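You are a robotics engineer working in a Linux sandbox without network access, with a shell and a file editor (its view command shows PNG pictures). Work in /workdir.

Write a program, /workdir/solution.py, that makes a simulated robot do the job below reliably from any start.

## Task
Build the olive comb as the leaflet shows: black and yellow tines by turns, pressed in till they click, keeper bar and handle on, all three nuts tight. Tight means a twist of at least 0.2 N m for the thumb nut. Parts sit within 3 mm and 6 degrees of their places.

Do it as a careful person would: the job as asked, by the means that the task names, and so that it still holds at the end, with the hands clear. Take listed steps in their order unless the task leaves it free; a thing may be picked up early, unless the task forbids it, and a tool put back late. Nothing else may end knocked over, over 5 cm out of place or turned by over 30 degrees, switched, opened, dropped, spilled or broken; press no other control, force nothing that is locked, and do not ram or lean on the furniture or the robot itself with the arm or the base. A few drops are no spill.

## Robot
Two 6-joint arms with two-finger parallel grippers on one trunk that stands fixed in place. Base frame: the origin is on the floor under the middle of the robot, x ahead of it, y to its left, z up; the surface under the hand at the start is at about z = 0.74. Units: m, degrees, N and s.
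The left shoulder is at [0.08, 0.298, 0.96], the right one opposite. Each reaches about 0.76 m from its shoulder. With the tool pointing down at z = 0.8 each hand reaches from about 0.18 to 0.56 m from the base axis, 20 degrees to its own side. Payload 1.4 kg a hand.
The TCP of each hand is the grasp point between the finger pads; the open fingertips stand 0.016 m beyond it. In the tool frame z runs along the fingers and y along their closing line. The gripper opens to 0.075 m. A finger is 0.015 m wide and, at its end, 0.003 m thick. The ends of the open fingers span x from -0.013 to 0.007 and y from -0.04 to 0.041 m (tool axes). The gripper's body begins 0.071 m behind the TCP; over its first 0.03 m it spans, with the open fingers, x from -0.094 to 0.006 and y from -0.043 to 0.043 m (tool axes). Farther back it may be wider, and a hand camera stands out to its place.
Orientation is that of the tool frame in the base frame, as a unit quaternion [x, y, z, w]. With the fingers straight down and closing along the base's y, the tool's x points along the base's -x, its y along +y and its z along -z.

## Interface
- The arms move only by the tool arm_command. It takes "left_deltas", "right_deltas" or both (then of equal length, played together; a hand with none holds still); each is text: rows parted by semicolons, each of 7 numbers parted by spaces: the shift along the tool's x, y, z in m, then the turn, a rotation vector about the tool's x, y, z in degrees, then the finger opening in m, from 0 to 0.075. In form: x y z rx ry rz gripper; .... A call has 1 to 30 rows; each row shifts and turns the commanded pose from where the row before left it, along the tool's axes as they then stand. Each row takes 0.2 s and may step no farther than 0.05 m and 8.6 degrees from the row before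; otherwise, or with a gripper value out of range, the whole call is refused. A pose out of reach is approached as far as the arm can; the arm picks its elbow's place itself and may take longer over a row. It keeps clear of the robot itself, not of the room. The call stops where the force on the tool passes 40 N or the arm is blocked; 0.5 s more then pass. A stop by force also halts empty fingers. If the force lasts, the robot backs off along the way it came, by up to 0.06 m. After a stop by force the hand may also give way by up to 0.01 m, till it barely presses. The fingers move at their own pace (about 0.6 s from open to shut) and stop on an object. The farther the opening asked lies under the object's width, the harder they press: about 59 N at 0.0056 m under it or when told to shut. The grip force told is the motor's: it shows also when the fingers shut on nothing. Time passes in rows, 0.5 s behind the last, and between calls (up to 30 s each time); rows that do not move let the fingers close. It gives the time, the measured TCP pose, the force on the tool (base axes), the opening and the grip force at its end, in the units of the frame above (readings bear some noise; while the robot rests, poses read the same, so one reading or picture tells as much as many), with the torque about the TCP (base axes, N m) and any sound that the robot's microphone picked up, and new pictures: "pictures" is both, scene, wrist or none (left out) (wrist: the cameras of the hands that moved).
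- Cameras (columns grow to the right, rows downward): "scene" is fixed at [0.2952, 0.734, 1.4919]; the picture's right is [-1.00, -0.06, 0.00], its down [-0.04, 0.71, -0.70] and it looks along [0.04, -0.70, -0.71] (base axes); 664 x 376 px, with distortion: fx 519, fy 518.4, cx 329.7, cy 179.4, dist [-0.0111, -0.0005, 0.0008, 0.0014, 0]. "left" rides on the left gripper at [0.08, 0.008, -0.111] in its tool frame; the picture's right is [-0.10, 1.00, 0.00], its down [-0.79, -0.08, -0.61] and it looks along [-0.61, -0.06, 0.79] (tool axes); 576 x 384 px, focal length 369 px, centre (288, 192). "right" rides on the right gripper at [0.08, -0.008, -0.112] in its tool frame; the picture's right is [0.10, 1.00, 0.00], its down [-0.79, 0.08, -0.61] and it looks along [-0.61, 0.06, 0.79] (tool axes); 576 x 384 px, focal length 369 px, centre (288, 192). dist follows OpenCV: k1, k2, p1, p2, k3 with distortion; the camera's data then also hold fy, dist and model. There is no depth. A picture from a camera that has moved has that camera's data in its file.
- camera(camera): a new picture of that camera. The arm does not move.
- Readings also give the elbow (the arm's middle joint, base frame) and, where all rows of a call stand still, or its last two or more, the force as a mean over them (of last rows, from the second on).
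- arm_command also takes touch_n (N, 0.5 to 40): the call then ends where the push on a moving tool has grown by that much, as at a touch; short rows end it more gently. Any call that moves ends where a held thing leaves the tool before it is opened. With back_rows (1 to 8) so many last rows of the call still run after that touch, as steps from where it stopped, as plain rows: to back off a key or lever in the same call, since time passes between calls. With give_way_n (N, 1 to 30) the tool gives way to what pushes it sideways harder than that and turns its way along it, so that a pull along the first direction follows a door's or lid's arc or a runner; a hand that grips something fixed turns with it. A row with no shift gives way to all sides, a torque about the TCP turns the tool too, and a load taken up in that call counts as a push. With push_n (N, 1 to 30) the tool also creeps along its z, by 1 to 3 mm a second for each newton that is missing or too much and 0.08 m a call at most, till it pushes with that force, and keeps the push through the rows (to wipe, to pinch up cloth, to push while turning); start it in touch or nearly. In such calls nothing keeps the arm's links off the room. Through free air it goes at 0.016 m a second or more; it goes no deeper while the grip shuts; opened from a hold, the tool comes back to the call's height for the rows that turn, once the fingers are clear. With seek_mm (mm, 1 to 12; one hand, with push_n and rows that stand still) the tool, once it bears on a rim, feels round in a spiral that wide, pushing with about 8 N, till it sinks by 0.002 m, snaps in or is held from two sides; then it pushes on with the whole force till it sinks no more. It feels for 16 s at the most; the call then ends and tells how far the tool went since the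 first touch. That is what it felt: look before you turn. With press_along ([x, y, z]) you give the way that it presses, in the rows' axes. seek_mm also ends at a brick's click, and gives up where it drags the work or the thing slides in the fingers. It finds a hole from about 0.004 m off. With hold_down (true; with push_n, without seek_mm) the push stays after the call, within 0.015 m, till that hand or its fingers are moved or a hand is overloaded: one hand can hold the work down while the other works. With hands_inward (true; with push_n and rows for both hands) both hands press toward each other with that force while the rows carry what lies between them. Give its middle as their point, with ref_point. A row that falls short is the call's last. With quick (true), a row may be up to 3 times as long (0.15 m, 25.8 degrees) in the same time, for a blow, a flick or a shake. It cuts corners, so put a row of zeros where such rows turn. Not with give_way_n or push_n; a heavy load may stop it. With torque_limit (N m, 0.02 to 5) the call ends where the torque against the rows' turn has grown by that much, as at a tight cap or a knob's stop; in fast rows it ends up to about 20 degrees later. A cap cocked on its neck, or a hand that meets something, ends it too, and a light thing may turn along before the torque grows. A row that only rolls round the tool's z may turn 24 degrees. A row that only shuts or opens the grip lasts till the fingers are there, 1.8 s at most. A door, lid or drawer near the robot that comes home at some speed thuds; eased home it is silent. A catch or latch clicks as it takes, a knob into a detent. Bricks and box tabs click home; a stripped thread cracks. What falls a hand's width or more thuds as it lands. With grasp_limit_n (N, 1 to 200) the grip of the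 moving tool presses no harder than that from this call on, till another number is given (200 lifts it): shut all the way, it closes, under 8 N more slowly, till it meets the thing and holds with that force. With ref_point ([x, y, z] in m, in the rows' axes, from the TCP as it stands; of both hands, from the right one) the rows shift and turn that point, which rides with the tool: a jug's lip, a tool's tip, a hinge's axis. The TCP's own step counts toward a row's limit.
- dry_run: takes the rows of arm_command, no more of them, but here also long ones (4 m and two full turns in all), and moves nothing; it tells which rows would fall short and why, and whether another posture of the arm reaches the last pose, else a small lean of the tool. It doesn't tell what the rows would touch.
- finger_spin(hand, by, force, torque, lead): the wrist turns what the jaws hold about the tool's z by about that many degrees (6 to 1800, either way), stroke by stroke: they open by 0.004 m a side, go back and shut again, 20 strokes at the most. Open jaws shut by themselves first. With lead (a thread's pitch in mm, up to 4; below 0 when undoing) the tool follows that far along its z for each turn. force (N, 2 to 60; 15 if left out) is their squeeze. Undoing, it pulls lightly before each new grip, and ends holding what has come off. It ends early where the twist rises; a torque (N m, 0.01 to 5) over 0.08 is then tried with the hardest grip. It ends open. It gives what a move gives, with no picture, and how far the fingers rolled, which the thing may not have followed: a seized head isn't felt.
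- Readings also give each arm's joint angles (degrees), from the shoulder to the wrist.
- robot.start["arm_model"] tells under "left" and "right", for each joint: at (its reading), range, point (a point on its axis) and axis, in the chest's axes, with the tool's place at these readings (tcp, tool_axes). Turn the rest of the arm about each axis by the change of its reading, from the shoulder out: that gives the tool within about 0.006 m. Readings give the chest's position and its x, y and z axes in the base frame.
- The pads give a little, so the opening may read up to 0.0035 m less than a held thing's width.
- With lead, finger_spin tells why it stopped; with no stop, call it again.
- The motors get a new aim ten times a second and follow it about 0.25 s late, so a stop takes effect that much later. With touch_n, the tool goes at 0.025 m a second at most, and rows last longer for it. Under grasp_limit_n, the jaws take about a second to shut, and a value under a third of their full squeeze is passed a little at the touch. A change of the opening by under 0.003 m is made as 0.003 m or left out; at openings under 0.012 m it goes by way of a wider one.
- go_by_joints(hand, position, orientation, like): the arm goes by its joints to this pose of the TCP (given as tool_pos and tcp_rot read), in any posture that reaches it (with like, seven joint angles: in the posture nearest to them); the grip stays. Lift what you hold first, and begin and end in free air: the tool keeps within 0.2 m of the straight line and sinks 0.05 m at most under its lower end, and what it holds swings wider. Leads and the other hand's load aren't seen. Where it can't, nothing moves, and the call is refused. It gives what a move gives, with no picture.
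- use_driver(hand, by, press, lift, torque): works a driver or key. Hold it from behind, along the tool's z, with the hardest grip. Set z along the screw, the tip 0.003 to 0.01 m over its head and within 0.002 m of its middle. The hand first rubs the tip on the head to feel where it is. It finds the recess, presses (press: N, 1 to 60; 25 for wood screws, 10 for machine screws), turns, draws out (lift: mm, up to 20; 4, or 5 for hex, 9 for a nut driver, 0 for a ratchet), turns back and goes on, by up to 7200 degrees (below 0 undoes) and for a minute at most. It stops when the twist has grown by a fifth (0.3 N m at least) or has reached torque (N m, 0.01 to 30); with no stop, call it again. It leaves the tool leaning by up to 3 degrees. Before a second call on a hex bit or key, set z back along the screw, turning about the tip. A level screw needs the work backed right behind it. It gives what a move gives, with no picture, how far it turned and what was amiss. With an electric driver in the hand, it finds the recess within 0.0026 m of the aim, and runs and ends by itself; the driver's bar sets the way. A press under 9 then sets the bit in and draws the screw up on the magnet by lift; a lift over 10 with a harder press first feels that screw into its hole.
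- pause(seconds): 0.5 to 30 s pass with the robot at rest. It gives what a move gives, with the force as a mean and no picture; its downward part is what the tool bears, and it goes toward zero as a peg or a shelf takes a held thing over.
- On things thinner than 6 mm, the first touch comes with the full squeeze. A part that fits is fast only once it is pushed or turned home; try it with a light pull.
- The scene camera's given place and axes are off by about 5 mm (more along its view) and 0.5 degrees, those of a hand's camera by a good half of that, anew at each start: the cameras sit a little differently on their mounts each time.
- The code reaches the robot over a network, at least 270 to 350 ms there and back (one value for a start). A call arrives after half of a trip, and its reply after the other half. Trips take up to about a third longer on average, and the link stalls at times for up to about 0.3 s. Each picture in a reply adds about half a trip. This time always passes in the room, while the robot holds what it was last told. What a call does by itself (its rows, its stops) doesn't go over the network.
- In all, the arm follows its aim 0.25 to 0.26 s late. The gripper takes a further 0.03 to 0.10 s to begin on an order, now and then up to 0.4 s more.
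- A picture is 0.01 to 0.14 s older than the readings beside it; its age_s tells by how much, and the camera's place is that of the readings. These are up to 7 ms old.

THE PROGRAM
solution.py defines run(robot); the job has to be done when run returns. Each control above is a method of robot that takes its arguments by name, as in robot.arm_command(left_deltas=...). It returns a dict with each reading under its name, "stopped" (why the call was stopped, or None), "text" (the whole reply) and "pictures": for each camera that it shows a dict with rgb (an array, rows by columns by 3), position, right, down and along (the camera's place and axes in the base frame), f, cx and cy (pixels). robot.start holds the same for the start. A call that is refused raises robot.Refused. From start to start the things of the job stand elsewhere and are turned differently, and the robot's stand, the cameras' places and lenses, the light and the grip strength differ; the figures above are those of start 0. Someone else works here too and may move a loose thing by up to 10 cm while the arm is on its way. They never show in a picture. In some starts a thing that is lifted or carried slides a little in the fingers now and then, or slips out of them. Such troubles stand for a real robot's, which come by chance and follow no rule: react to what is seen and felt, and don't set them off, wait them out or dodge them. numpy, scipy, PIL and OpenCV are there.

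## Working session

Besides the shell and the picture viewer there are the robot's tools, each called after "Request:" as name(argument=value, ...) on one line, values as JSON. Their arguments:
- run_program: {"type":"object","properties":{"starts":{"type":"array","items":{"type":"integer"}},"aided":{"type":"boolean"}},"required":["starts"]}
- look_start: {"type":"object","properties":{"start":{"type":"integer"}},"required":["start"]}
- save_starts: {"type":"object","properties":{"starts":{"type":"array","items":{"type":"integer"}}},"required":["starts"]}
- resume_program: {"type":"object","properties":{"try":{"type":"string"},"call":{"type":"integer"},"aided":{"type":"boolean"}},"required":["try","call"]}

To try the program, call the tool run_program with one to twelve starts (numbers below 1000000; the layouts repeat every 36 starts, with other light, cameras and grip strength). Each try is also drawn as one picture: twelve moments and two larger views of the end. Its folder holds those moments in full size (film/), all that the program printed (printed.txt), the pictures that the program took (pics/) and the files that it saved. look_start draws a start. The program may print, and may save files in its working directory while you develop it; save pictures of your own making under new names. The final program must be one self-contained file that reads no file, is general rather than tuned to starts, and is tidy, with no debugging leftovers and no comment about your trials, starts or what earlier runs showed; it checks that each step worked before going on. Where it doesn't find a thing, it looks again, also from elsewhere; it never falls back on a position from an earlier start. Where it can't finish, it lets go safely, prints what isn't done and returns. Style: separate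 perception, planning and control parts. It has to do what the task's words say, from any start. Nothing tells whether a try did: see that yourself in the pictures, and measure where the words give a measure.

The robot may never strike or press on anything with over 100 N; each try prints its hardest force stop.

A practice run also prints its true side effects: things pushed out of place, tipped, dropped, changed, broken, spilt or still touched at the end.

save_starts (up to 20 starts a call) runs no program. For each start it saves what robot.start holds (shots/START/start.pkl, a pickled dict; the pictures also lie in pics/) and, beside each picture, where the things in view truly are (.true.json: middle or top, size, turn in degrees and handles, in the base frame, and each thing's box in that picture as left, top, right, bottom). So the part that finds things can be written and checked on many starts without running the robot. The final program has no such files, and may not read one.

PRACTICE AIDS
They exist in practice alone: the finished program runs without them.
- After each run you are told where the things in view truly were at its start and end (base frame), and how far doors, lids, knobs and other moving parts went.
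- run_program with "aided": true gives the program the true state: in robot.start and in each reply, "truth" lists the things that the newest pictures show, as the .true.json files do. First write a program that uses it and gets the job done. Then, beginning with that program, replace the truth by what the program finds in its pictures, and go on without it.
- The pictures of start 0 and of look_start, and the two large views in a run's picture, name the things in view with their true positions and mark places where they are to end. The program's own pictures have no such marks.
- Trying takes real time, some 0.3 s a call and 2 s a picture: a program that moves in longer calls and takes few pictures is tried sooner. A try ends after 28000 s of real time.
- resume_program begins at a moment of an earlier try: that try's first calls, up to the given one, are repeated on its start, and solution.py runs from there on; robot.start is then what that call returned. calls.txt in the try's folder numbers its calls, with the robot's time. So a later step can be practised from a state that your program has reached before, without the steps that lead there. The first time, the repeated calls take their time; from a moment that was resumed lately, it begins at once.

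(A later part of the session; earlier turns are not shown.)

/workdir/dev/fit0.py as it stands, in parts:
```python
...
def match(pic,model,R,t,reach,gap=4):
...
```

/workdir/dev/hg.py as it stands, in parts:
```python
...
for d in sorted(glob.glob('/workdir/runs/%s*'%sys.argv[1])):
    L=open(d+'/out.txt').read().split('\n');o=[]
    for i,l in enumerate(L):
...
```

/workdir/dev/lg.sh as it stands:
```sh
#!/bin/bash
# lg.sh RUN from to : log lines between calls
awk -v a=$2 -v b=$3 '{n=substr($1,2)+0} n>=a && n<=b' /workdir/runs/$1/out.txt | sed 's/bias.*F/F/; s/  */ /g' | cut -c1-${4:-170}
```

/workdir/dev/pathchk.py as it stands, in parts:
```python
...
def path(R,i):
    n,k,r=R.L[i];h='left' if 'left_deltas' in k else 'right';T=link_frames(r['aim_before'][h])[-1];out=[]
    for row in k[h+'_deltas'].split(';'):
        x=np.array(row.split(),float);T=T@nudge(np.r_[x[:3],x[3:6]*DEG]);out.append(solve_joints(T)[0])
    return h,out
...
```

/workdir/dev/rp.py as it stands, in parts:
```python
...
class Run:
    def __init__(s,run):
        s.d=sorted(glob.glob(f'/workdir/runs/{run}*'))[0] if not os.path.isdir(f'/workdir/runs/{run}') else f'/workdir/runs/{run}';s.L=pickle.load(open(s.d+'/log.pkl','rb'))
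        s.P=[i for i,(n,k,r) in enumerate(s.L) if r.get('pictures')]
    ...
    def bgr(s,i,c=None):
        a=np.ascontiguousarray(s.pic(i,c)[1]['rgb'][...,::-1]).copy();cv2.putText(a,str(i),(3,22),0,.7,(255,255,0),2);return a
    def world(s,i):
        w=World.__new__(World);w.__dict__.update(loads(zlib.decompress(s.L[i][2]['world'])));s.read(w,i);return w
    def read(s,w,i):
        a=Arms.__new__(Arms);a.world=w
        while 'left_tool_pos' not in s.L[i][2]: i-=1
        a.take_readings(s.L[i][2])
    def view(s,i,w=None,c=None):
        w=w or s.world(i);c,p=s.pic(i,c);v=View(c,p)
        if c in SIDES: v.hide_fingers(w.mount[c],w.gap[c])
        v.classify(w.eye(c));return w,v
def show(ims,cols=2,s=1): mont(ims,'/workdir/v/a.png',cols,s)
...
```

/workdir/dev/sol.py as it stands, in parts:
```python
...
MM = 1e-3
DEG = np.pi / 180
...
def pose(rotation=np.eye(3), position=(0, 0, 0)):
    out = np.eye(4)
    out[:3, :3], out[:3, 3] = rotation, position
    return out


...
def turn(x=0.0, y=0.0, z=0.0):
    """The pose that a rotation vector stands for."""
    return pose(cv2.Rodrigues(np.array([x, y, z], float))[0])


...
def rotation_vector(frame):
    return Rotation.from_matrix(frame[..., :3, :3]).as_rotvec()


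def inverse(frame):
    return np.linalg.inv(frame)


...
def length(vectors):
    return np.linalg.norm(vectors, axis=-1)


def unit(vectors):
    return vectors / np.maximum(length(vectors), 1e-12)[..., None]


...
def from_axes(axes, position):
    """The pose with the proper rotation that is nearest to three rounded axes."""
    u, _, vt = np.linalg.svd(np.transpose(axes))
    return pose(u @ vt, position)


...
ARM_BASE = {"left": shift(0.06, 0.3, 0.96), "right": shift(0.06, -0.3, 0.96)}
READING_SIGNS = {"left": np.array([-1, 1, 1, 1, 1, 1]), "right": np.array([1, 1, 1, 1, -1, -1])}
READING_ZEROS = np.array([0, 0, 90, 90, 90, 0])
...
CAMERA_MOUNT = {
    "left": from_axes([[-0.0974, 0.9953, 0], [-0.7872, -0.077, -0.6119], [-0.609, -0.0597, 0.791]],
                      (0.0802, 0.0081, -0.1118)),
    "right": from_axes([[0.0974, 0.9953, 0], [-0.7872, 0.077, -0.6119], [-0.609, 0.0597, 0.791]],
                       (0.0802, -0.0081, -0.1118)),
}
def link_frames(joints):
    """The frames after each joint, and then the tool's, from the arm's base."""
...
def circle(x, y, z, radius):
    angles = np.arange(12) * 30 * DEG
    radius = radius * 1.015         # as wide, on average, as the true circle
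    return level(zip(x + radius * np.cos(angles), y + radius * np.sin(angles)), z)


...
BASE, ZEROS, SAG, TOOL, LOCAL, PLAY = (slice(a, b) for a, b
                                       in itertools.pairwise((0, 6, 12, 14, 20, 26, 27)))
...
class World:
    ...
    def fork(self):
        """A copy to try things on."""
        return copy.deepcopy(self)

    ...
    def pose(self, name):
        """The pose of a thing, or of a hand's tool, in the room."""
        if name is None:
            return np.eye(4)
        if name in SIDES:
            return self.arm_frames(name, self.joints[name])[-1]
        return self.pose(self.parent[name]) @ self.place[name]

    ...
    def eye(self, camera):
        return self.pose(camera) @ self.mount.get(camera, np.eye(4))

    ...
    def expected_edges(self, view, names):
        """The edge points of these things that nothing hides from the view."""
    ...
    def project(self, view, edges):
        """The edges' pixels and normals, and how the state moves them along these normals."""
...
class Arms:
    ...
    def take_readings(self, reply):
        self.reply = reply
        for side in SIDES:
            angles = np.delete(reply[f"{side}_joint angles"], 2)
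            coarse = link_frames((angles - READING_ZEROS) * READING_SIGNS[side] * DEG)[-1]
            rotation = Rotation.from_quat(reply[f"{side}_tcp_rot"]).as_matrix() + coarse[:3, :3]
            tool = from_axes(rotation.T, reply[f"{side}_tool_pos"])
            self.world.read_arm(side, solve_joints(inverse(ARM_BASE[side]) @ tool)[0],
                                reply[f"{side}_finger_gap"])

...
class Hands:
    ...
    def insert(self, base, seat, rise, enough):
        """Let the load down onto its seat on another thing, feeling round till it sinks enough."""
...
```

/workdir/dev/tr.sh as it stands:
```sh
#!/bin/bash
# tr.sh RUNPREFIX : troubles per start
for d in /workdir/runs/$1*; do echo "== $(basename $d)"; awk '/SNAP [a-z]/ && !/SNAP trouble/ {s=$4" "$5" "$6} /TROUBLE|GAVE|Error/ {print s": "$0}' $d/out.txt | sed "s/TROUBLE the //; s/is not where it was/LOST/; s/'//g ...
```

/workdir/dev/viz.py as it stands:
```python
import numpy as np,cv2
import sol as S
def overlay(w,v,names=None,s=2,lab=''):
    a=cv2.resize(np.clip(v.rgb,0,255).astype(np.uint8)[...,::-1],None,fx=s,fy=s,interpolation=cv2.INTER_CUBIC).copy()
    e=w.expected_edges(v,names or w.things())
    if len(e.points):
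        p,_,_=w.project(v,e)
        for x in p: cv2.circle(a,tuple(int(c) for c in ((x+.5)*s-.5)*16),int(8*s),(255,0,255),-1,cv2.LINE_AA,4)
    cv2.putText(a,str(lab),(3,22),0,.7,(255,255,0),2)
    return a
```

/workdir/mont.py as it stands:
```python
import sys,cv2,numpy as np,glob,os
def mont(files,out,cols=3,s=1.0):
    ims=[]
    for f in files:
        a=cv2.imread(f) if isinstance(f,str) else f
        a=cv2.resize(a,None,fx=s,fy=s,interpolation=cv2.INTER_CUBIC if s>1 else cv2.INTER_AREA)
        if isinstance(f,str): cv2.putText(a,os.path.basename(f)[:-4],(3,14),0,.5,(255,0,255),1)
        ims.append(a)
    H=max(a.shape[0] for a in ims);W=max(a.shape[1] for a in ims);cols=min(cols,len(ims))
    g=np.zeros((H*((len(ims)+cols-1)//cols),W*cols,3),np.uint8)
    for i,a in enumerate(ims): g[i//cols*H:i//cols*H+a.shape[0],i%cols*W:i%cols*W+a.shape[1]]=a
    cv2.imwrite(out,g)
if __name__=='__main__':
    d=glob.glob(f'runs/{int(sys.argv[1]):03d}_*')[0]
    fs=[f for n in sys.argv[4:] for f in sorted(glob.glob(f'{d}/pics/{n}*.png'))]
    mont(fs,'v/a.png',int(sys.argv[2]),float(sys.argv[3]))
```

View /workdir/v/a.png

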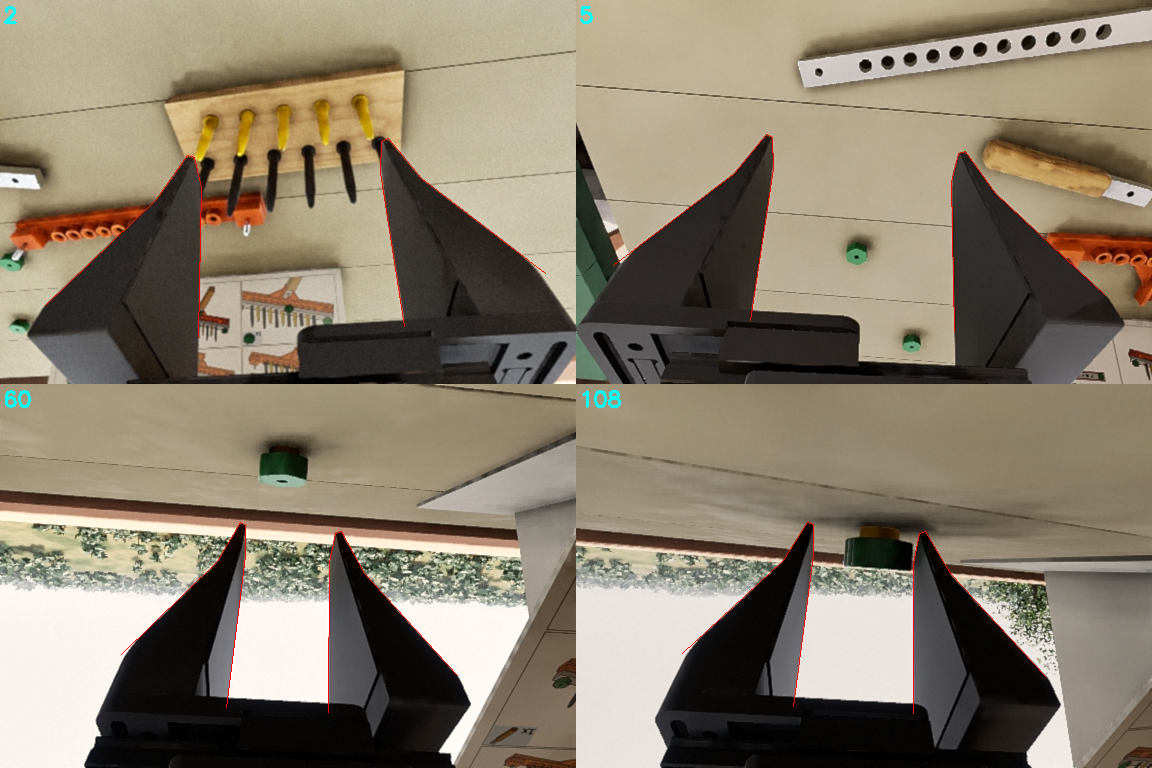

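```bash
cd /workdir && export OMP_NUM_THREADS=1 && cat > dev/epi.py <<'E'
import sys; sys.path.insert(0,'dev')
from rp import *
from scipy.optimize import least_squares
R=Run(sys.argv[1]); sift=cv2.SIFT_create(contrastThreshold=.01)
w0=R.world(int(sys.argv[2].split(',')[0]))
def get(i):
    w=w0.fork(); R.read(w,i); w.errors['right'][PLAY]=0; w.errors['right'][LOCAL]=0; w,v=R.view(i,w)
    k,d=sift.detectAndCompute(v.rgb.mean(2).astype(np.uint8),1-cv2.dilate(v.hidden,np.ones((9,9),np.uint8))); return w,v,np.array([p.pt for p in k]),d
for pr in sys.argv[2:]:
    i,j=map(int,pr.split(',')); a,b=get(i),get(j); s=a[1].camera
    m=[x for x,y in cv2.BFMatcher().knnMatch(a[3],b[3],k=2) if x.distance<.7*y.distance]
    ra=unit(np.c_[(a[2][[x.queryIdx for x in m]]-a[1].centre)/a[1].focal,np.ones(len(m))]); rb=unit(np.c_[(b[2][[x.trainIdx for x in m]]-a[1].centre)/a[1].focal,np.ones(len(m))])
    A,B=a[0].eye(s),b[0].eye(s); da=ra@A[:3,:3].T; db=rb@B[:3,:3].T
    # far points on plane x=X
    def res(p):
        t=(p[3]-A[0,3])/da[:,0]; P=A[:3,3]+da*t[:,None]; return (unit(P-B[:3,3])-db@turn(*p[:3])[:3,:3].T).ravel()/DEG
    r=least_squares(res,[0,0,0,2.],loss='cauchy',f_scale=.15)
    print(i,j,len(m),'extra rot',r.x[:3]/DEG,'X %.2f'%r.x[3],'med res %.2f'%np.median(abs(r.fun)),'dj',(b[0].joints[s]-a[0].joints[s])/DEG)
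E
python dev/epi.py 021_start106 60,62 68,70 98,100 106,108 114,116 122,124 60,68 60,98 98,106 106,122 98,114 60,64 64,72 72,102
```

```text
60 62 141 extra rot [ 0.05  0.71 -1.75] X 131.16 med res 0.02 dj [ -1.33  22.36 -37.44  11.84   0.95   1.79]
68 70 67 extra rot [-0.05  0.95 -1.98] X 57.00 med res 0.03 dj [  0.88  23.43 -37.77  12.74  -0.87  -0.2 ]
98 100 129 extra rot [ 0.11  0.55 -1.28] X 123.76 med res 0.02 dj [ -3.03  17.94 -28.25   7.14   1.9    2.15]
106 108 102 extra rot [ 0.07  0.43 -0.87] X 230.80 med res 0.02 dj [  0.74  18.83 -26.81   7.48  -0.38  -0.1 ]
114 116 153 extra rot [ 0.07  0.64 -1.19] X 195.48 med res 0.01 dj [ -2.98  18.84 -28.81   5.67   2.17   1.82]
122 124 79 extra rot [ 0.06  0.52 -1.06] X 55.58 med res 0.02 dj [  1.03  19.17 -28.41   8.81  -0.97  -0.57]
60 68 101 extra rot [-0.14 -0.01  0.18] X 15.76 med res 0.03 dj [-4.79  0.5  -1.19  0.9  16.18 13.01]
60 98 103 extra rot [-0.04 -0.07  0.01] X 26.52 med res 0.02 dj [  4.65  -0.9    1.19   3.05 -14.68 -11.59]
98 106 99 extra rot [-0.08  0.09 -0.03] X 1147680.99 med res 0.02 dj [-9.92 -2.96  6.29 -6.3  31.12 25.08]
106 122 354 extra rot [-0.21  0.   -0.05] X 1090049.00 med res 0.07 dj [-0.18  0.33 -0.14 -0.29  0.07  0.32]
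98 114 233 extra rot [ 0.07 -0.08  0.01] X 6.92 med res 0.03 dj [-0.16  0.23 -0.95  0.76 -0.11  0.29]
60 64 31 extra rot [1.76 2.27 1.7 ] X 2.80 med res 0.10 dj [ -3.21 -20.92   8.54  31.17   7.85   7.07]
64 72 340 extra rot [ 0.63  0.23 -0.09] X 0.84 med res 0.09 dj [-0.17  0.72 -1.99  0.56  0.23  0.51]
72 102 349 extra rot [-0.6  -0.17  1.07] X 1.05 med res 0.13 dj [-0.21 -4.59  7.83 -2.84 -0.39  0.05]
```

```bash
cd /workdir && export OMP_NUM_THREADS=1 && cat > dev/far.py <<'E'
import sys,re; sys.path.insert(0,'dev')
from rp import *
for d in sorted(glob.glob('runs/0[12]*')):
    if not os.path.exists(d+'/log.pkl') or not os.path.exists(d+'/out.txt'): continue
    try: R=Run(os.path.basename(d))
    except Exception as e: continue
    lines={}
    for l in open(d+'/out.txt'):
        m=re.match(r'\[(\d+) ',l)
        if m and ' track ' in l: lines[int(m[1])]=l.strip()
    prev=None
    for i in R.P:
        c=list(R.L[i][2]['pictures'])[0]
        if c=='scene' or i==0: continue
        k=i
        while 'left_tool_pos' not in R.L[k][2]: k-=1
        q=(np.delete(R.L[k][2][c+'_joint angles'],2)-READING_ZEROS)*READING_SIGNS[c]
        if prev and prev[0]==c and q[2]<-36 and q[1]>62 and R.L[k][2][c+'_tool_pos'][2]<.79 and i-prev[2]==2 and q[2]-prev[1][2]<-10: print(d[5:],prev[2],i,prev[1][1:3].round(),q[1:3].round(),re.sub(' +',' ',lines.get(i,''))[8:])
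        prev=(c,q,i)
E
python dev/far.py | cut -c1-170 | head -60
```

```text
015_start40 307 309 [ 55. -29.] [ 72. -46.] ] track right nut 3 False 0/64 0/64 [-0. 0. 0.] [-0. -0. 0.] arm [0. 0. 0.]
015_start42 59 61 [ 57. -16.] [ 78. -47.]  track right nut 1 True 37/53 42/50 [4.7 1.6 0. ] [-0. 0. -0.] arm [-0. -0. -0.2]
015_start42 70 72 [ 57. -16.] [ 75. -41.]  track right nut 3 True 28/51 48/50 [10.6 1.3 -0. ] [-0. 0. 0.] arm [-0.1 -0.1 0.7]
015_start42 76 78 [ 57. -16.] [ 75. -42.]  track right nut 3 True 26/51 45/48 [10.8 1. -0. ] [-0. 0. -0.] arm [-0.1 0. -0. ]
015_start42 88 90 [ 57. -16.] [ 75. -41.]  track right nut 3 True 34/51 46/48 [11. 0.8 -0. ] [-0. 0. -0.] arm [-0.1 0. 0.1]
015_start42 94 96 [ 57. -16.] [ 75. -41.]  track right nut 3 True 36/51 43/48 [ 9.5 0.6 -0. ] [-0. 0. -0.] arm [-0.1 -0. 0.3]
015_start44 68 70 [ 52. -17.] [ 70. -38.]  track right nut 2 True 52/58 [ 0. -0.4 0. ] [ 0. 0. -0.] arm [-0.2 0.5 -0.3]
015_start44 440 442 [ 52. -24.] [ 69. -40.] 3] track left nut 1 True 61/61 [0.2 0.2 0. ] [0. 0. 0.] arm [-1.1 -0.4 -0.2]
015_start44 758 760 [ 58. -34.] [ 77. -60.] 2] track right nut 3 False 0/62 7/61 [ 0. -0. 0.] [-0. 0. -0.] arm [0. 0. 0.]
015_start45 416 418 [ 59. -36.] [ 79. -61.] 9] track right nut 3 True 64/64 [-0.1 -0.4 0. ] [ 0. 0. -0.] arm [-0.5 0.5 -0.8]
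015_start46 266 268 [ 57. -30.] [ 74. -50.] ] track right nut 1 True 54/63 [0.2 0.2 0. ] [ 0. 0. -0.] arm [-0.1 -0.8 -0.9]
018_start54 114 116 [ 60. -40.] [ 72. -52.] ] track left bar True 368/370 [-0.4 -0.1 -0. ] [-0. 0. 0.1] arm [-1.7 -0.3 0.4]
018_start54 326 328 [ 38. -29.] [ 80. -65.] ] track right handle None 13/212 69/207 [-0. 0. 0.] [ 0. 0. -0.] arm [0. 0. 0.]
018_start60 84 86 [ 56. -13.] [ 74. -40.]  track right nut 2 True 35/50 50/50 [ 3.4 -2.4 -0. ] [0. 0. 0.] arm [-0.1 -0. 0.3]
018_start63 127 129 [ 52. -25.] [ 66. -37.] ] track left bar True 378/380 [ 0.6 -0.3 0. ] [-0. 0. 0.2] arm [-0.7 -0.3 2.1]
019_start106 114 116 [ 60. -42.] [ 75. -56.] ] track left bar True 382/382 [-0. 0. 0.] [-0. 0. -0.] arm [-0.2 -0.4 -0.1]
019_start90 82 84 [ 56. -24.] [ 68. -37.]  track right handle True 123/165 154/167 [0.1 3.5 0. ] [ 0. -0. 0.9] arm [ 0. 0. -1.3]
019_start90 146 148 [ 62. -44.] [ 76. -58.] ] track right bar True 15/367 290/368 [-2.5 6.9 0. ] [ 0. -0. 0.6] arm [ 0.1 0.7 -2.8]
021_start104 265 267 [ 53. -24.] [ 70. -42.] ] track right nut 3 True 63/63 [ 0.1 -0.4 0. ] [ 0. 0. -0.] arm [-0.3 0.7 -0.8]
021_start106 68 70 [ 59. -20.] [ 83. -58.]  track right nut 1 False 0/53 2/53 [ 0. -0. 0.] [-0. 0. 0.] arm [0. 0. 0.]
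021_start106 106 108 [ 55. -11.] [ 74. -38.] ] track right nut 1 False 7/51 7/51 [-0. 0. 0.] [-0. -0. 0.] arm [0. 0. 0.]
021_start106 122 124 [ 55. -11.] [ 74. -40.] ] track right nut 1 False 9/52 7/51 [-0. 0. 0.] [-0. -0. -0.] arm [0. 0. 0.]
021_start106 130 132 [ 58. -18.] [ 76. -47.] ] track right nut 1 False 2/54 2/55 [0. 0. 0.] [-0. 0. -0.] arm [0. 0. 0.]
021_start106 138 140 [ 59. -24.] [ 81. -58.] ] track right nut 1 False 4/59 7/59 [0. 0. 0.] [ 0. 0. -0.] arm [0. 0. 0.]
021_start106 154 156 [ 57. -15.] [ 76. -45.] ] track right nut 1 False 2/52 5/52 [-0. 0. 0.] [-0. -0. -0.] arm [0. 0. 0.]
021_start44 69 71 [ 52. -16.] [ 69. -37.]  track right nut 2 True 51/57 [ 0.3 -0.2 -0. ] [ 0. 0. -0.] arm [-0.1 1. 0.3]
021_start44 793 795 [ 59. -34.] [ 77. -61.] 8] track right nut 3 False 3/62 5/62 [-0. 0. 0.] [ 0. -0. -0.] arm [0. 0. 0.]
021_start44 801 803 [ 58. -25.] [ 71. -40.] 0] track right nut 3 True 38/57 37/57 [-0.1 -0.1 -0. ] [-0. 0. -0.] arm [0.1 0.1 0.2]
021_start50 54 56 [ 56. -14.] [ 73. -37.]  track right nut 1 None 0/0 0/0 [0. 0. 0.] [-0. -0. 0.] arm [0. 0. 0.]
021_start51 71 73 [ 55. -10.] [ 74. -38.]  track right nut 3 True 53/53 [ 0.7 -0.3 -0. ] [-0. 0. -0.] arm [-0.1 0.6 0.3]
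021_start51 252 254 [ 53. -27.] [ 65. -38.] ] track left bar True 372/374 [ 0. -0. -0.] [-0. 0. 0.] arm [-0.1 -0.1 0. ]
021_start54 56 58 [ 56. -24.] [ 69. -39.]  track right handle True 160/175 [-1.3 1.9 0. ] [-0. -0. -0.] arm [ 1.3 -0.9 -2.3]
021_start54 111 113 [ 56. -16.] [ 75. -43.] ] track right nut 3 True 31/53 43/50 [ 9.7 4.1 -0. ] [-0. 0. -0.] arm [-0.1 -0.1 -0. ]
021_start54 119 121 [ 60. -21.] [ 78. -47.] ] track right nut 3 False 2/51 12/51 [-0. 0. 0.] [-0. -0. 0.] arm [0. 0. 0.]
021_start54 127 129 [ 60. -23.] [ 78. -50.] ] track right nut 3 False 10/54 10/54 [ 0. -0. 0.] [0. 0. 0.] arm [0. 0. 0.]
021_start59 1387 1389 [ 57. -31.] [ 73. -49.] 53] track right nut 3 True 60/62 [ 0.1 -0. 0. ] [ 0. 0. -0.] arm [-0.2 0.3 -0.4]
021_start60 55 57 [ 58. -17.] [ 76. -45.]  track right nut 1 None 23/50 24/50 [0. 0. 0.] [-0. -0. 0.] arm [0. 0. 0.]
021_start60 550 552 [ 56. -12.] [ 75. -42.] 1] track right nut 2 True 31/51 34/51 [ 0.2 -0.1 0. ] [-0. 0. 0.] arm [ 0.1 0.7 -0.5]
```

```bash
cd /workdir && export OMP_NUM_THREADS=1 && python - <<'E'
import sys; sys.path.insert(0,'dev')
from rp import *
ims=[]
for r,n,ii in (('015_start42','nut 3',[72]),('021_start54','nut 3',[113,121,129]),('021_start60','nut 1',[57]),('021_start60','nut 2',[552]),('021_start44','nut 3',[795]),('015_start40','nut 3',[309]),('021_start50','nut 1',[56])):
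  R=Run(r)
  for i in ii:
    w,v=R.view(i); ims.append(R.bgr(i))
    e=w.expected_edges(v,[n]); p=w.project(v,e)[0]
    for x,y in p: cv2.circle(ims[-1],(int(x+.5),int(y+.5)),1,(0,0,255),-1)
    tr=lambda k:sorted([t['centre'] for t in R.L[k][2].get('truth',[]) if 'nut' in t['name']],key=lambda c:length(c-w.pose(n)[:3,3]))[:1]
    print(r,i,w.pose(n)[:3,3]*1e3,tr(i-2),tr(i))
    os.system(f'sh dev/lg.sh {r} {i-3} {i-1} | grep -v TEXT')
show(ims,3,1)
E
```

```text
[69 201] travel r [ 644. -462. 802.] lean 53 miss [0.4 1.7 3.3] F [-1.1, 1.2, 2.2] gap 36.0
[70 201] track right nut 3 True 36/41 [0.1 0.4 0. ] [-0. 0. 0.] arm [-0.1 -0.6 -0.4]
[71 204] travel r [ 698. -447. 760.] lean 53 miss [-0.7 -0.1 -1.1] F [-5.1, 0.9, 1.9] gap 43.0
[110 270] travel r [ 659. -306. 805.] lean 48 miss [ 4.6 -0.8 4.1] F [-0.7, -0.6, 1.6] gap 35.7
[111 270] track right nut 3 True 42/42 [ 0.9 -1.7 0. ] [-0. 0. -0.] arm [ 0.5 2.2 -0. ]
[112 274] travel r [ 712. -308. 758.] lean 48 miss [ 0.6 -0.5 0.6] F [-17.4, 1.1, 3.7] gap 42.5
[118 297] travel r [ 663. -275. 802.] lean 53 miss [ 2.2 -1.4 2.7] F [-8.8, -2.6, 2.5] gap 42.5
[119 297] track right nut 3 True 41/41 [-0.5 -0.3 -0. ] [0. 0. 0.] arm [0.4 0.4 0.4]
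[120 302] travel r [ 711. -304. 760.] lean 53 miss [ 0.1 0.7 -1.7] F [-4.7, -0.1, 1.1] gap 42.5
[126 330] travel r [ 664. -342. 802.] lean 53 miss [ 1.7 -3.9 3.7] F [-9.9, 2.3, 1.8] gap 42.5
[127 330] track right nut 3 True 40/40 [ 0.3 -0.3 -0. ] [-0. 0. 0.] arm [0.3 0.7 0.7]
[128 334] travel r [ 712. -314. 760.] lean 53 miss [ 8.9 2.5 16.1] F [-6.9, 0.9, 2.5] gap 42.5
[54 158] travel r [ 678. -374. 802.] lean 53 miss [ 1.9 -1. -2.6] F [-2.4, 1.5, 0.8] gap 74.9
[55 158] track right nut 1 True 40/41 [ 0.2 0.2 -0. ] [ 0. 0. -0.] arm [ 0. -0.1 0.1]
[56 162] travel r [ 732. -359. 760.] lean 53 miss [-1.6 -1.4 -0.2] F [-3.6, -0.6, 1.6] gap 42.8
[549 1356] travel r [ 643. -500. 802.] lean 53 miss [-0.4 7.5 -3. ] F [-10.4, 3.7, 2.0] gap 35.6
[550 1356] track right nut 2 True 38/40 [0.1 0.4 0. ] [ 0. 0. -0.] arm [-0.5 -0.6 -0.8]
[551 1361] travel r [ 699. -499. 760.] lean 53 miss [ 0.9 -2.6 -0.3] F [-4.5, 0.8, 1.3] gap 42.5
[792 1914] travel r [ 622. -429. 820.] lean 30 miss [ 2.3 7.1 -3.3] F [4.4, -0.7, 1.1] gap 35.7
[793 1914] track right nut 3 True 45/45 [0.2 0.1 0. ] [0. 0. 0.] arm [-0.7 -1.3 -0.4]
[794 1918] travel r [ 656. -437. 760.] lean 30 miss [10.9 0.7 17.7] F [-1.0, 0.1, 4.8] gap 42.6
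[306 778] travel r [ 630. -320. 820.] lean 30 miss [1.9 1.8 3.9] F [-7.9, 0.6, 0.5] gap 32.9
[307 778] track right nut 3 True 47/47 [ 0.1 -0.4 0. ] [-0. 0. -0.] arm [-0.1 0.5 -0.1]
[308 782] travel r [ 665. -320. 760.] lean 30 miss [-0.4 0.3 -2. ] F [-18.0, 0.5, 2.0] gap 42.7
[53 140] travel r [ 642. -464. 802.] lean 53 miss [ 0.8 -0.7 3.6] F [-0.1, -0.3, 0.4] gap 35.7
[54 140] track right nut 1 True 42/42 [-0.5 -0.1 0. ] [0. 0. 0.] arm [-0.5 0.5 -1. ]
[55 145] travel r [ 681. -504. 760.] lean 53 miss [-0.7 1.8 -3.1] F [-4.5, 1.5, 1.3] gap 42.6
015_start42 72 [ 708.31 -444.09  740.  ] [[0.412, -0.416, 0.748]] [[0.412, -0.416, 0.748]]
021_start54 113 [ 719.22 -307.9   740.  ] [[0.714, -0.31, 0.748]] [[0.714, -0.31, 0.748]]
021_start54 121 [ 720.25 -308.75  740.  ] [[0.714, -0.31, 0.748]] [[0.714, -0.31, 0.748]]
021_start54 129 [ 721.24 -308.97  740.  ] [[0.714, -0.31, 0.748]] [[0.719, -0.305, 0.752]]
021_start60 57 [ 742.42 -356.59  740.  ] [[0.734, -0.355, 0.748]] [[0.734, -0.355, 0.748]]
021_start60 552 [ 709.71 -499.32  740.01] [[0.403, -0.495, 0.748]] [[0.403, -0.495, 0.748]]
021_start44 795 [ 660.55 -438.67  740.  ] [[0.498, -0.182, 0.789]] [[0.498, -0.182, 0.789]]
015_start40 309 [ 669.67 -319.96  740.  ] [[0.67, -0.32, 0.748]] [[0.621, -0.299, 0.748]]
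021_start50 56 [ 688.69 -511.48  740.01] [[0.693, -0.504, 0.748]] [[0.693, -0.504, 0.748]]
```

View /workdir/v/a.png

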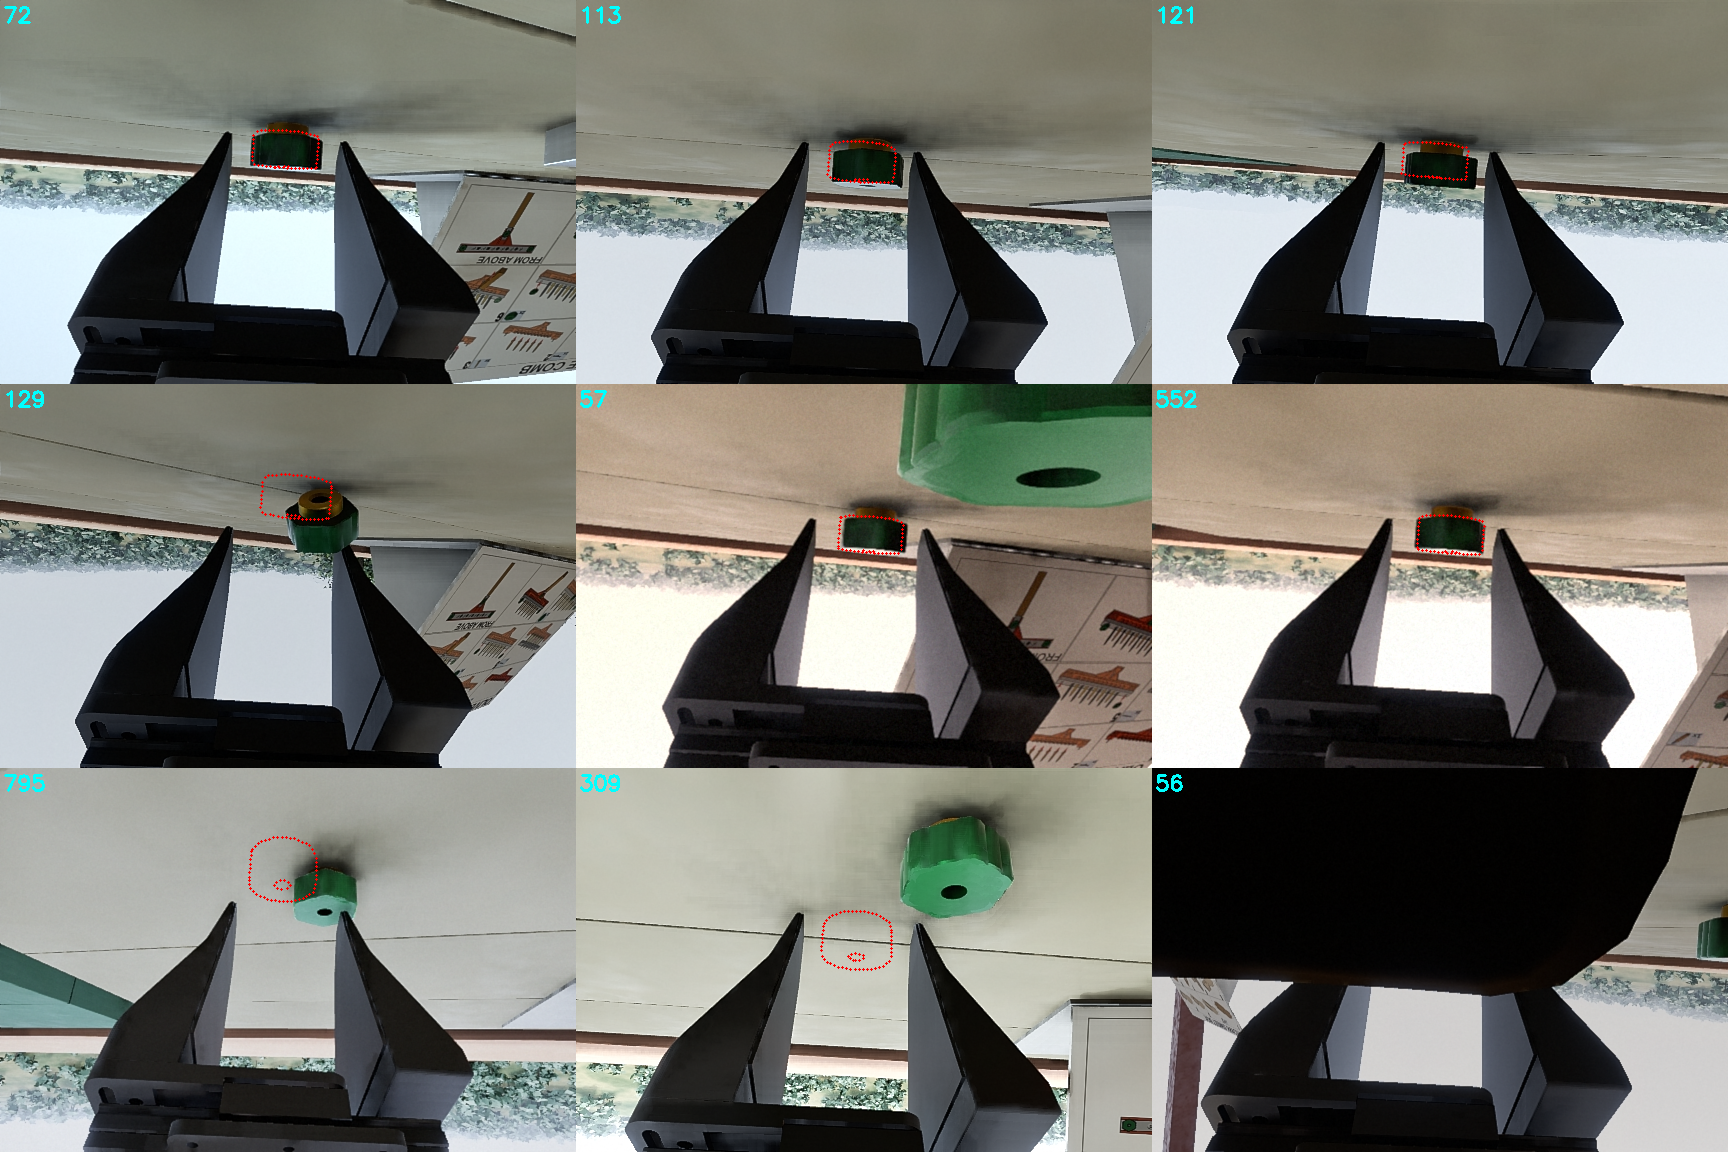

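```bash
cd /workdir && export OMP_NUM_THREADS=1 && python - <<'E'
import sys; sys.path.insert(0,'dev')
from rp import *
for r,ii in (('021_start106',[60,62,68,70,106,108,124]),('021_start54',[111,113,121,129]),('021_start44',[793,795]),('021_start51',[71,73])):
  R=Run(r)
  for i in ii:
    p=R.L[i][2]['pictures']['right']; k=R.L[i-1][2]
    T=pose(Rotation.from_quat(k['right_tcp_rot']).as_matrix(),k['right_tool_pos']); C=from_axes([p['right'],p['down'],p['along']],p['position'])
    d=inverse(T@CAMERA_MOUNT['right'])@C
    q=(np.delete(k['right_joint angles'],2)-READING_ZEROS)*READING_SIGNS['right']*DEG
    F=ARM_BASE['right']@link_frames(q)[-1]; e=inverse(F)@T
    print(r,i,'cam-vs-tool',d[:3,3]/MM,rotation_vector(d)/DEG,'fk',e[:3,3]/MM,rotation_vector(e)/DEG,k['right_joint angles'],k['chest position'],k['chest axes'][0])
R=Run('021_start106'); print(R.L[61][1]); print(R.L[61][2]['text'])
E
```

```text
021_start106 60 cam-vs-tool [ 0.43 -0.29 -0.62] [ 0.12  0.02 -0.07] fk [ 0.1  -0.15 -0.15] [-0.01  0.    0.04] [8.9, 58.7, 0.0, 71.1, -6.7, 94.8, 3.0] [0.0001, -0.0, 0.9599] [1.0, 0.0, 0.0]
021_start106 62 cam-vs-tool [ 1.85  0.04 -0.43] [ 0.06  0.05 -0.12] fk [-0.15 -0.31 -0.09] [-0.08 -0.06  0.08] [7.6, 81.1, 0.0, 33.6, 5.2, 93.9, 1.2] [0.0001, -0.0, 0.9599] [1.0, 0.0, 0.0]
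021_start106 68 cam-vs-tool [ 0.75 -0.13 -0.86] [ 0.08  0.02 -0.06] fk [-0.25 -0.09 -0.25] [0.   0.02 0.03] [4.1, 59.2, 0.0, 70.0, -5.9, 78.6, -10.0] [0.0001, -0.0, 0.9599] [1.0, 0.0, 0.0]
021_start106 70 cam-vs-tool [ 1.37 -0.15 -0.94] [ 0.14 -0.   -0.05] fk [ 0.46 -0.16  0.07] [-0.03  0.    0.05] [5.0, 82.6, 0.0, 32.1, 7.0, 79.5, -9.8] [0.0001, -0.0, 0.9599] [1.0, 0.0, 0.0]
021_start106 106 cam-vs-tool [ 0.88 -0.38 -0.92] [ 0.14  0.06 -0.02] fk [-0.28 -0.02 -0.01] [ 0.06 -0.04  0.03] [3.6, 54.8, 0.0, 78.7, -10.0, 78.3, -10.5] [0.0001, -0.0, 0.9599] [1.0, 0.0, 0.0]
021_start106 108 cam-vs-tool [ 0.79  0.37 -0.49] [ 0.06  0.12 -0.01] fk [-0.01 -0.64 -0.03] [ 0.13 -0.04  0.08] [4.4, 73.6, 0.0, 51.9, -2.5, 78.7, -10.4] [0.0001, -0.0, 0.9599] [1.0, 0.0, 0.0]
021_start106 124 cam-vs-tool [ 0.9   0.1  -0.76] [0.07 0.1  0.03] fk [ 0.6  -0.45 -0.04] [0.11 0.07 0.01] [4.5, 74.3, 0.0, 50.0, -1.4, 79.2, -10.2] [0.0001, -0.0, 0.9599] [1.0, 0.0, 0.0]
021_start54 111 cam-vs-tool [ 1.18  0.14 -0.77] [-0.19 -0.03 -0.01] fk [-0.48 -0.24 -0.03] [ 0.06  0.03 -0.03] [-1.1, 55.7, 0.0, 74.0, 5.7, 88.6, 2.7] [-0.0001, 0.0, 0.9599] [1.0, 0.0, 0.0]
021_start54 113 cam-vs-tool [ 1.    0.2  -0.18] [-0.1  -0.02 -0.12] fk [ 0.28 -0.33 -0.25] [-0.03 -0.    0.08] [-1.3, 75.0, 0.0, 46.6, 14.1, 88.7, 2.5] [-0.0001, 0.0, 0.9599] [1.0, 0.0, 0.0001]
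021_start54 121 cam-vs-tool [ 1.16 -0.08 -0.65] [-0.09  0.01  0.03] fk [ 0.31  0.21 -0.22] [ 0.04  0.04 -0.07] [4.6, 77.5, 0.0, 43.4, 15.5, 117.0, 25.8] [-0.0001, 0.0, 0.9599] [1.0, 0.0, 0.0]
021_start54 129 cam-vs-tool [ 0.86 -0.18 -0.7 ] [ 0.03  0.03 -0.03] fk [ 0.4  -0.25 -0.31] [ 0.08 -0.    0.04] [-7.1, 77.9, 0.0, 39.9, 16.6, 59.4, -21.2] [-0.0001, 0.0, 0.9599] [1.0, 0.0, 0.0]
021_start44 793 cam-vs-tool [ 0.92 -0.27 -0.84] [-0.03  0.09 -0.02] fk [-0.44 -0.21 -0.08] [ 0.04 -0.01  0.02] [-12.1, 58.8, 0.0, 55.6, 33.8, 90.5, 3.5] [0.0001, -0.0, 0.96] [1.0, 0.0, 0.0]
021_start44 795 cam-vs-tool [ 1.03 -0.37 -0.91] [-0.05  0.04 -0.03] fk [ 0.32 -0.01  0.01] [ 0.01  0.12 -0.05] [-12.4, 77.0, 0.0, 29.4, 39.3, 91.3, 3.0] [-0.0, -0.0, 0.96] [1.0, 0.0, 0.0001]
021_start51 71 cam-vs-tool [ 0.89 -0.15 -0.62] [-0.    0.09  0.07] fk [-0.25  0.02  0.03] [ 0.05 -0.07  0.  ] [2.2, 54.8, 0.0, 79.7, -4.6, 79.6, -8.1] [0.0, -0.0001, 0.9601] [1.0, 0.0, 0.0]
021_start51 73 cam-vs-tool [ 0.92  0.32 -0.74] [-0.04  0.16  0.04] fk [ 0.05 -0.06  0.16] [ 0.09 -0.05 -0.01] [3.6, 73.9, 0.0, 51.6, 4.5, 80.6, -7.3] [0.0, -0.0001, 0.9601] [1.0, 0.0, 0.0]
{'right_deltas': '-0.016027 0.000218 -0.006715 -0.050471 -0.997354 0.093820 0.043000; -0.003984 -0.000049 -0.002564 0.000161 -0.001075 -0.000223 0.043000; -0.001408 -0.000017 -0.000907 0.000057 -0.000378 -0.000079 0.043000; 0.004745 -0.002487 0.011687 0.001587 0.938881 -0.313054 0.043000; -0.010017 -0.001566 0.015500 -0.028372 -0.002138 -0.264575 0.043000; -0.008309 -0.002321 0.013445 -0.030922 -0.007480 -0.287468 0.043000; -0.004215 -0.001984 0.007303 -0.021899 -0.008623 -0.203547 0.043000; -0.001370 -0.000921 0.002539 -0.009316 -0.004522 -0.086690 0.043000; 0.005739 0.000125 0.003255 0.001238 0.067854 -0.004132 0.043000; 0.007859 0.000229 0.005038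 -0.000280 0.001508 0.000349 0.043000; 0.011793 0.000343 0.007553 -0.000417 0.002439 0.000512 0.043000; 0.010496 0.000303 0.006692 -0.000369 0.002219 0.000451 0.043000; 0.003571 0.000245 0.004033 -0.008390 -0.388466 0.025500 0.043000; 0.003726 0.000106 0.002347 -0.000142 0.000762 0.000178 0.043000; 0.001322 0.000037 0.000822 -0.000050 0.000260 0.000064 0.043000'}
time: 159.7
left_tool_pos: [0.2022, 0.4954, 0.999]
left_tcp_rot: [-0.48, 0.877, 0.009, -0.019]
left_contact_force: [1.2, 0.7, 0.4]
left_ft_torque: [-0.01, 0.02, -0.03]
left_finger_gap: 0.0751
left_gripper_force: 0.1
left_joint angles: [-53.4, 4.4, 0.0, 96.0, 81.1, 91.8, 4.0]
left_elbow: [0.0841, 0.332, 1.223]
right_tool_pos: [0.7697, -0.2161, 0.7954]
right_tcp_rot: [-0.031, 0.865, 0.01, 0.502]
right_contact_force: [-8.1, -0.8, 4.0]
right_ft_torque: [0.02, 0.01, -0.02]
right_finger_gap: 0.0425
right_gripper_force: 0.0
right_joint angles: [7.6, 81.1, 0.0, 33.6, 5.2, 93.9, 1.2]
right_elbow: [0.338, -0.2629, 1.001]
right joints allow a turn about the tool's z of: [110.0, -120.0]
chest position: [0.0001, -0.0, 0.9599]
chest axes: [[1.0, 0.0, 0.0], [0.0, 1.0, 0.0], [0.0, 0.0, 1.0]]
```

```bash
cd /workdir && export OMP_NUM_THREADS=1 && sed -i 's/r=least_squares(res,\[0,0,0,2.\],loss/up=(da[:,2]>-.16); da,db=da[up],db[up]; m=da\n    if len(m)<5: print(i,j,"few"); continue\n    r=least_squares(res,[0,0,0,2000.],loss/; s/t=(p\[3\]-A/t=(2000-A/' dev/epi.py && python dev/epi.py 021_start54 111,113 119,121 127,129; python dev/epi.py 021_start51 71,73;  python dev/epi.py 021_start60 550,552 55,57;  python dev/epi.py 021_start44 69,71 793,795 801,803; python dev/epi.py 015_start42 59,61 70,72;  python dev/epi.py 021_start106 60,74 74,76 80,82 86,88 60,64 60,138 138,140 60,106 60,102
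```

```text
111 113 59 extra rot [-0.11  0.35 -0.25] X 2000.00 med res 0.02 dj [ -0.22  19.12 -26.92   8.08  -0.04   0.16]
119 121 99 extra rot [-0.04  0.32 -0.39] X 2000.00 med res 0.02 dj [ -3.24  17.99 -25.29   6.15   1.68   2.52]
127 129 120 extra rot [-0.13  0.42 -0.56] X 2000.00 med res 0.09 dj [  3.85  17.78 -27.06   5.43  -1.05  -2.88]
71 73 123 extra rot [ 0.31 -0.03  0.1 ] X 2000.00 med res 0.17 dj [  1.4   19.13 -28.08   9.06  -1.02  -0.79]
550 552 84 extra rot [-0.05  0.02 -0.06] X 2000.00 med res 0.04 dj [  1.66  19.32 -29.7    9.78  -1.73  -0.33]
55 57 75 extra rot [-0.04  0.07 -0.11] X 2000.00 med res 0.10 dj [  2.3   18.08 -27.18   8.67  -1.37  -1.15]
69 71 56 extra rot [ 0.49 -0.3   0.19] X 2000.00 med res 2.51 dj [ -0.26  17.03 -20.27   3.06   0.29   0.31]
793 795 few
801 803 106 extra rot [-0.33 -0.06 -2.79] X 2000.00 med res 0.30 dj [  4.05  12.51 -14.44  -0.79  -2.08  -3.26]
59 61 144 extra rot [ 0.01  0.12 -0.32] X 2000.00 med res 1.24 dj [  2.42  20.38 -30.93  10.16  -1.25  -1.3 ]
70 72 120 extra rot [-0.07  0.07 -0.19] X 2000.00 med res 1.32 dj [  3.22  18.06 -25.45   6.94  -1.98  -2.59]
60 74 51 extra rot [ 0.   -0.29  0.16] X 2000.00 med res 0.02 dj [ -7.59   8.58  13.36 -45.21  11.6  -82.37]
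74 76 193 extra rot [ 0.01  0.23 -0.45] X 2000.00 med res 0.02 dj [  0.45  11.13 -22.4   10.69  -0.4   -0.24]
80 82 220 extra rot [ 0.03  0.3  -0.33] X 2000.00 med res 0.02 dj [  0.4   11.33 -22.45  10.77  -0.75  -0.59]
86 88 232 extra rot [-0.01  0.19 -0.29] X 2000.00 med res 0.02 dj [  0.34  11.56 -23.05  11.72  -0.51  -0.38]
60 64 26 extra rot [-0.   -0.11 -0.09] X 2000.00 med res 0.03 dj [ -3.21 -20.92   8.54  31.17   7.85   7.07]
60 138 47 extra rot [-0.08 -0.09 -0.15] X 2000.00 med res 0.03 dj [-5.08  0.57 -5.12  9.96 15.34 14.4 ]
138 140 80 extra rot [ 0.13  1.02 -1.75] X 2000.00 med res 0.02 dj [  1.17  21.86 -33.55  10.12   0.15  -0.43]
60 106 91 extra rot [-0.12  0.02  0.07] X 2000.00 med res 0.02 dj [-5.27 -3.86  7.48 -3.25 16.44 13.49]
60 102 16 extra rot [-0.08 -0.28  0.04] X 2000.00 med res 0.03 dj [ -3.59 -24.79  14.38  28.9    7.69   7.63]
```

```bash
cd /workdir && sh dev/tr.sh 021 | grep -v "021_start106" | grep -v "nut 1 LOST .arrange" | cut -c1-150; grep -h "TEXT" runs/021*/out.txt | grep -v "heard\|torque" | cut -c1-330 | head -20; cat dev/pathchk.py
```

```text
== 021_start104
yellow tine 5: [156 504] GAVE UP the nut 1 LOST
== 021_start37
bar  : [309 696] right arm cannot go where it should [fit, insert, settle, glide, check]
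bar  : [319 739] bar LOST [fit, take, reach_for, make_sure]
nut 2 : [775 1802] nut 2 LOST [fit, take, reach_for]
== 021_start38
== 021_start44
nut 3 : [795 1918] nut 3 LOST [fit, take, reach_for, glance]
== 021_start45
nut 2 : [266 679] nut 2 or its seat is out of reach [fit]
nut 3 : [832 2063] nut 3 LOST [fit, take, reach_for]
== 021_start50
== 021_start51
== 021_start54
yellow tine 2: [113 274] nut 3 LOST [arrange, move, take, reach_for]
yellow tine 2: [121 302] nut 3 LOST [arrange, move, take, reach_for, glance]
yellow tine 2: [129 334] nut 3 LOST [arrange, move, take, reach_for, glance]
yellow tine 5: [260 672] head LOST [fit, insert, make_sure, glance]
black tine 5: [358 943] rack LOST [fit, take, reach_for]
black tine 5: [372 996] right arm was stopped on its way [fit, insert, travel]
black tine 5: [392 1041] GAVE UP the right arm cannot go where it should
== 021_start59
bar  : [393 888] bar does not go onto its seat [fit, insert]
bar  : [406 937] handle LOST [arrange, move, set_down, travel, follow, play, mind_load]
bar  : [525 1189] bar does not go onto its seat [fit, insert]
bar  : [637 1428] bar does not go onto its seat [fit, insert]
bar  : [711 1571] head LOST [fit, insert, glance]
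bar  : [714 1589] right arm was stopped on its way [fit, insert, travel]
bar  : [806 1761] bar does not go onto its seat [fit, insert]
bar  : [896 1931] bar does not go onto its seat [fit, insert]
bar  : [908 1972] bar LOST [fit, insert, travel, follow, play, mind_load]
bar  : [914 1996] bar LOST [fit, take, reach_for, glance]
== 021_start60
nut 1 : [846 2068] head LOST [tighten, run_down, aim, reach_for, make_sure, glance]
== 021_start77
[372 996]   TEXT  right hand out of reach, approached as far as the arm can: row 23 (row 23: joint 4 at its end (1 is at the shoulder); short by 0.046 m and 1.0 degrees)
[395 1048]   TEXT stopped in row 1 (right hand): the force on the tool changed by as much as was asked; the commanded pose now lies on the row's line, as far along as the tool got 
[406 937]   TEXT stopped in row 5 (right hand): the held thing left the tool; the commanded pose is now the measured one 
[714 1589]   TEXT  right hand out of reach, approached as far as the arm can: row 24 (row 24: joint 4, 6 at its end (1 is at the shoulder); short by 0.019 m and 1.0 degrees)
[908 1972]   TEXT stopped in row 8 (right hand): the held thing left the tool; the commanded pose is now the measured one 
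from rp import *
def path(R,i):
    n,k,r=R.L[i];h='left' if 'left_deltas' in k else 'right';T=link_frames(r['aim_before'][h])[-1];out=[]
    for row in k[h+'_deltas'].split(';'):
        x=np.array(row.split(),float);T=T@nudge(np.r_[x[:3],x[3:6]*DEG]);out.append(solve_joints(T)[0])
    return h,out
if __name__=='__main__':
    R=Run(sys.argv[1]);i=int(sys.argv[2]);w=R.world(min(p for p in R.P if p>i));h,Q=path(R,i)
    for q in Q:
        T=w.arm_frames(h,q)[-1];d={n:min(room(w.shape(m),T@w.relative(m,h),apply(w.pose(n),SHAPES[n].cloud),.05) for m in w.family(h)) for n in w.things() if n not in w.family(h)};n=min(d,key=d.get)
        print((T[:3,3]*1e3).round(),'lean %d'%(np.arccos(-T[2,2])/DEG),(q/DEG).round(),n,'%.0f'%(d[n]*1e3))
```

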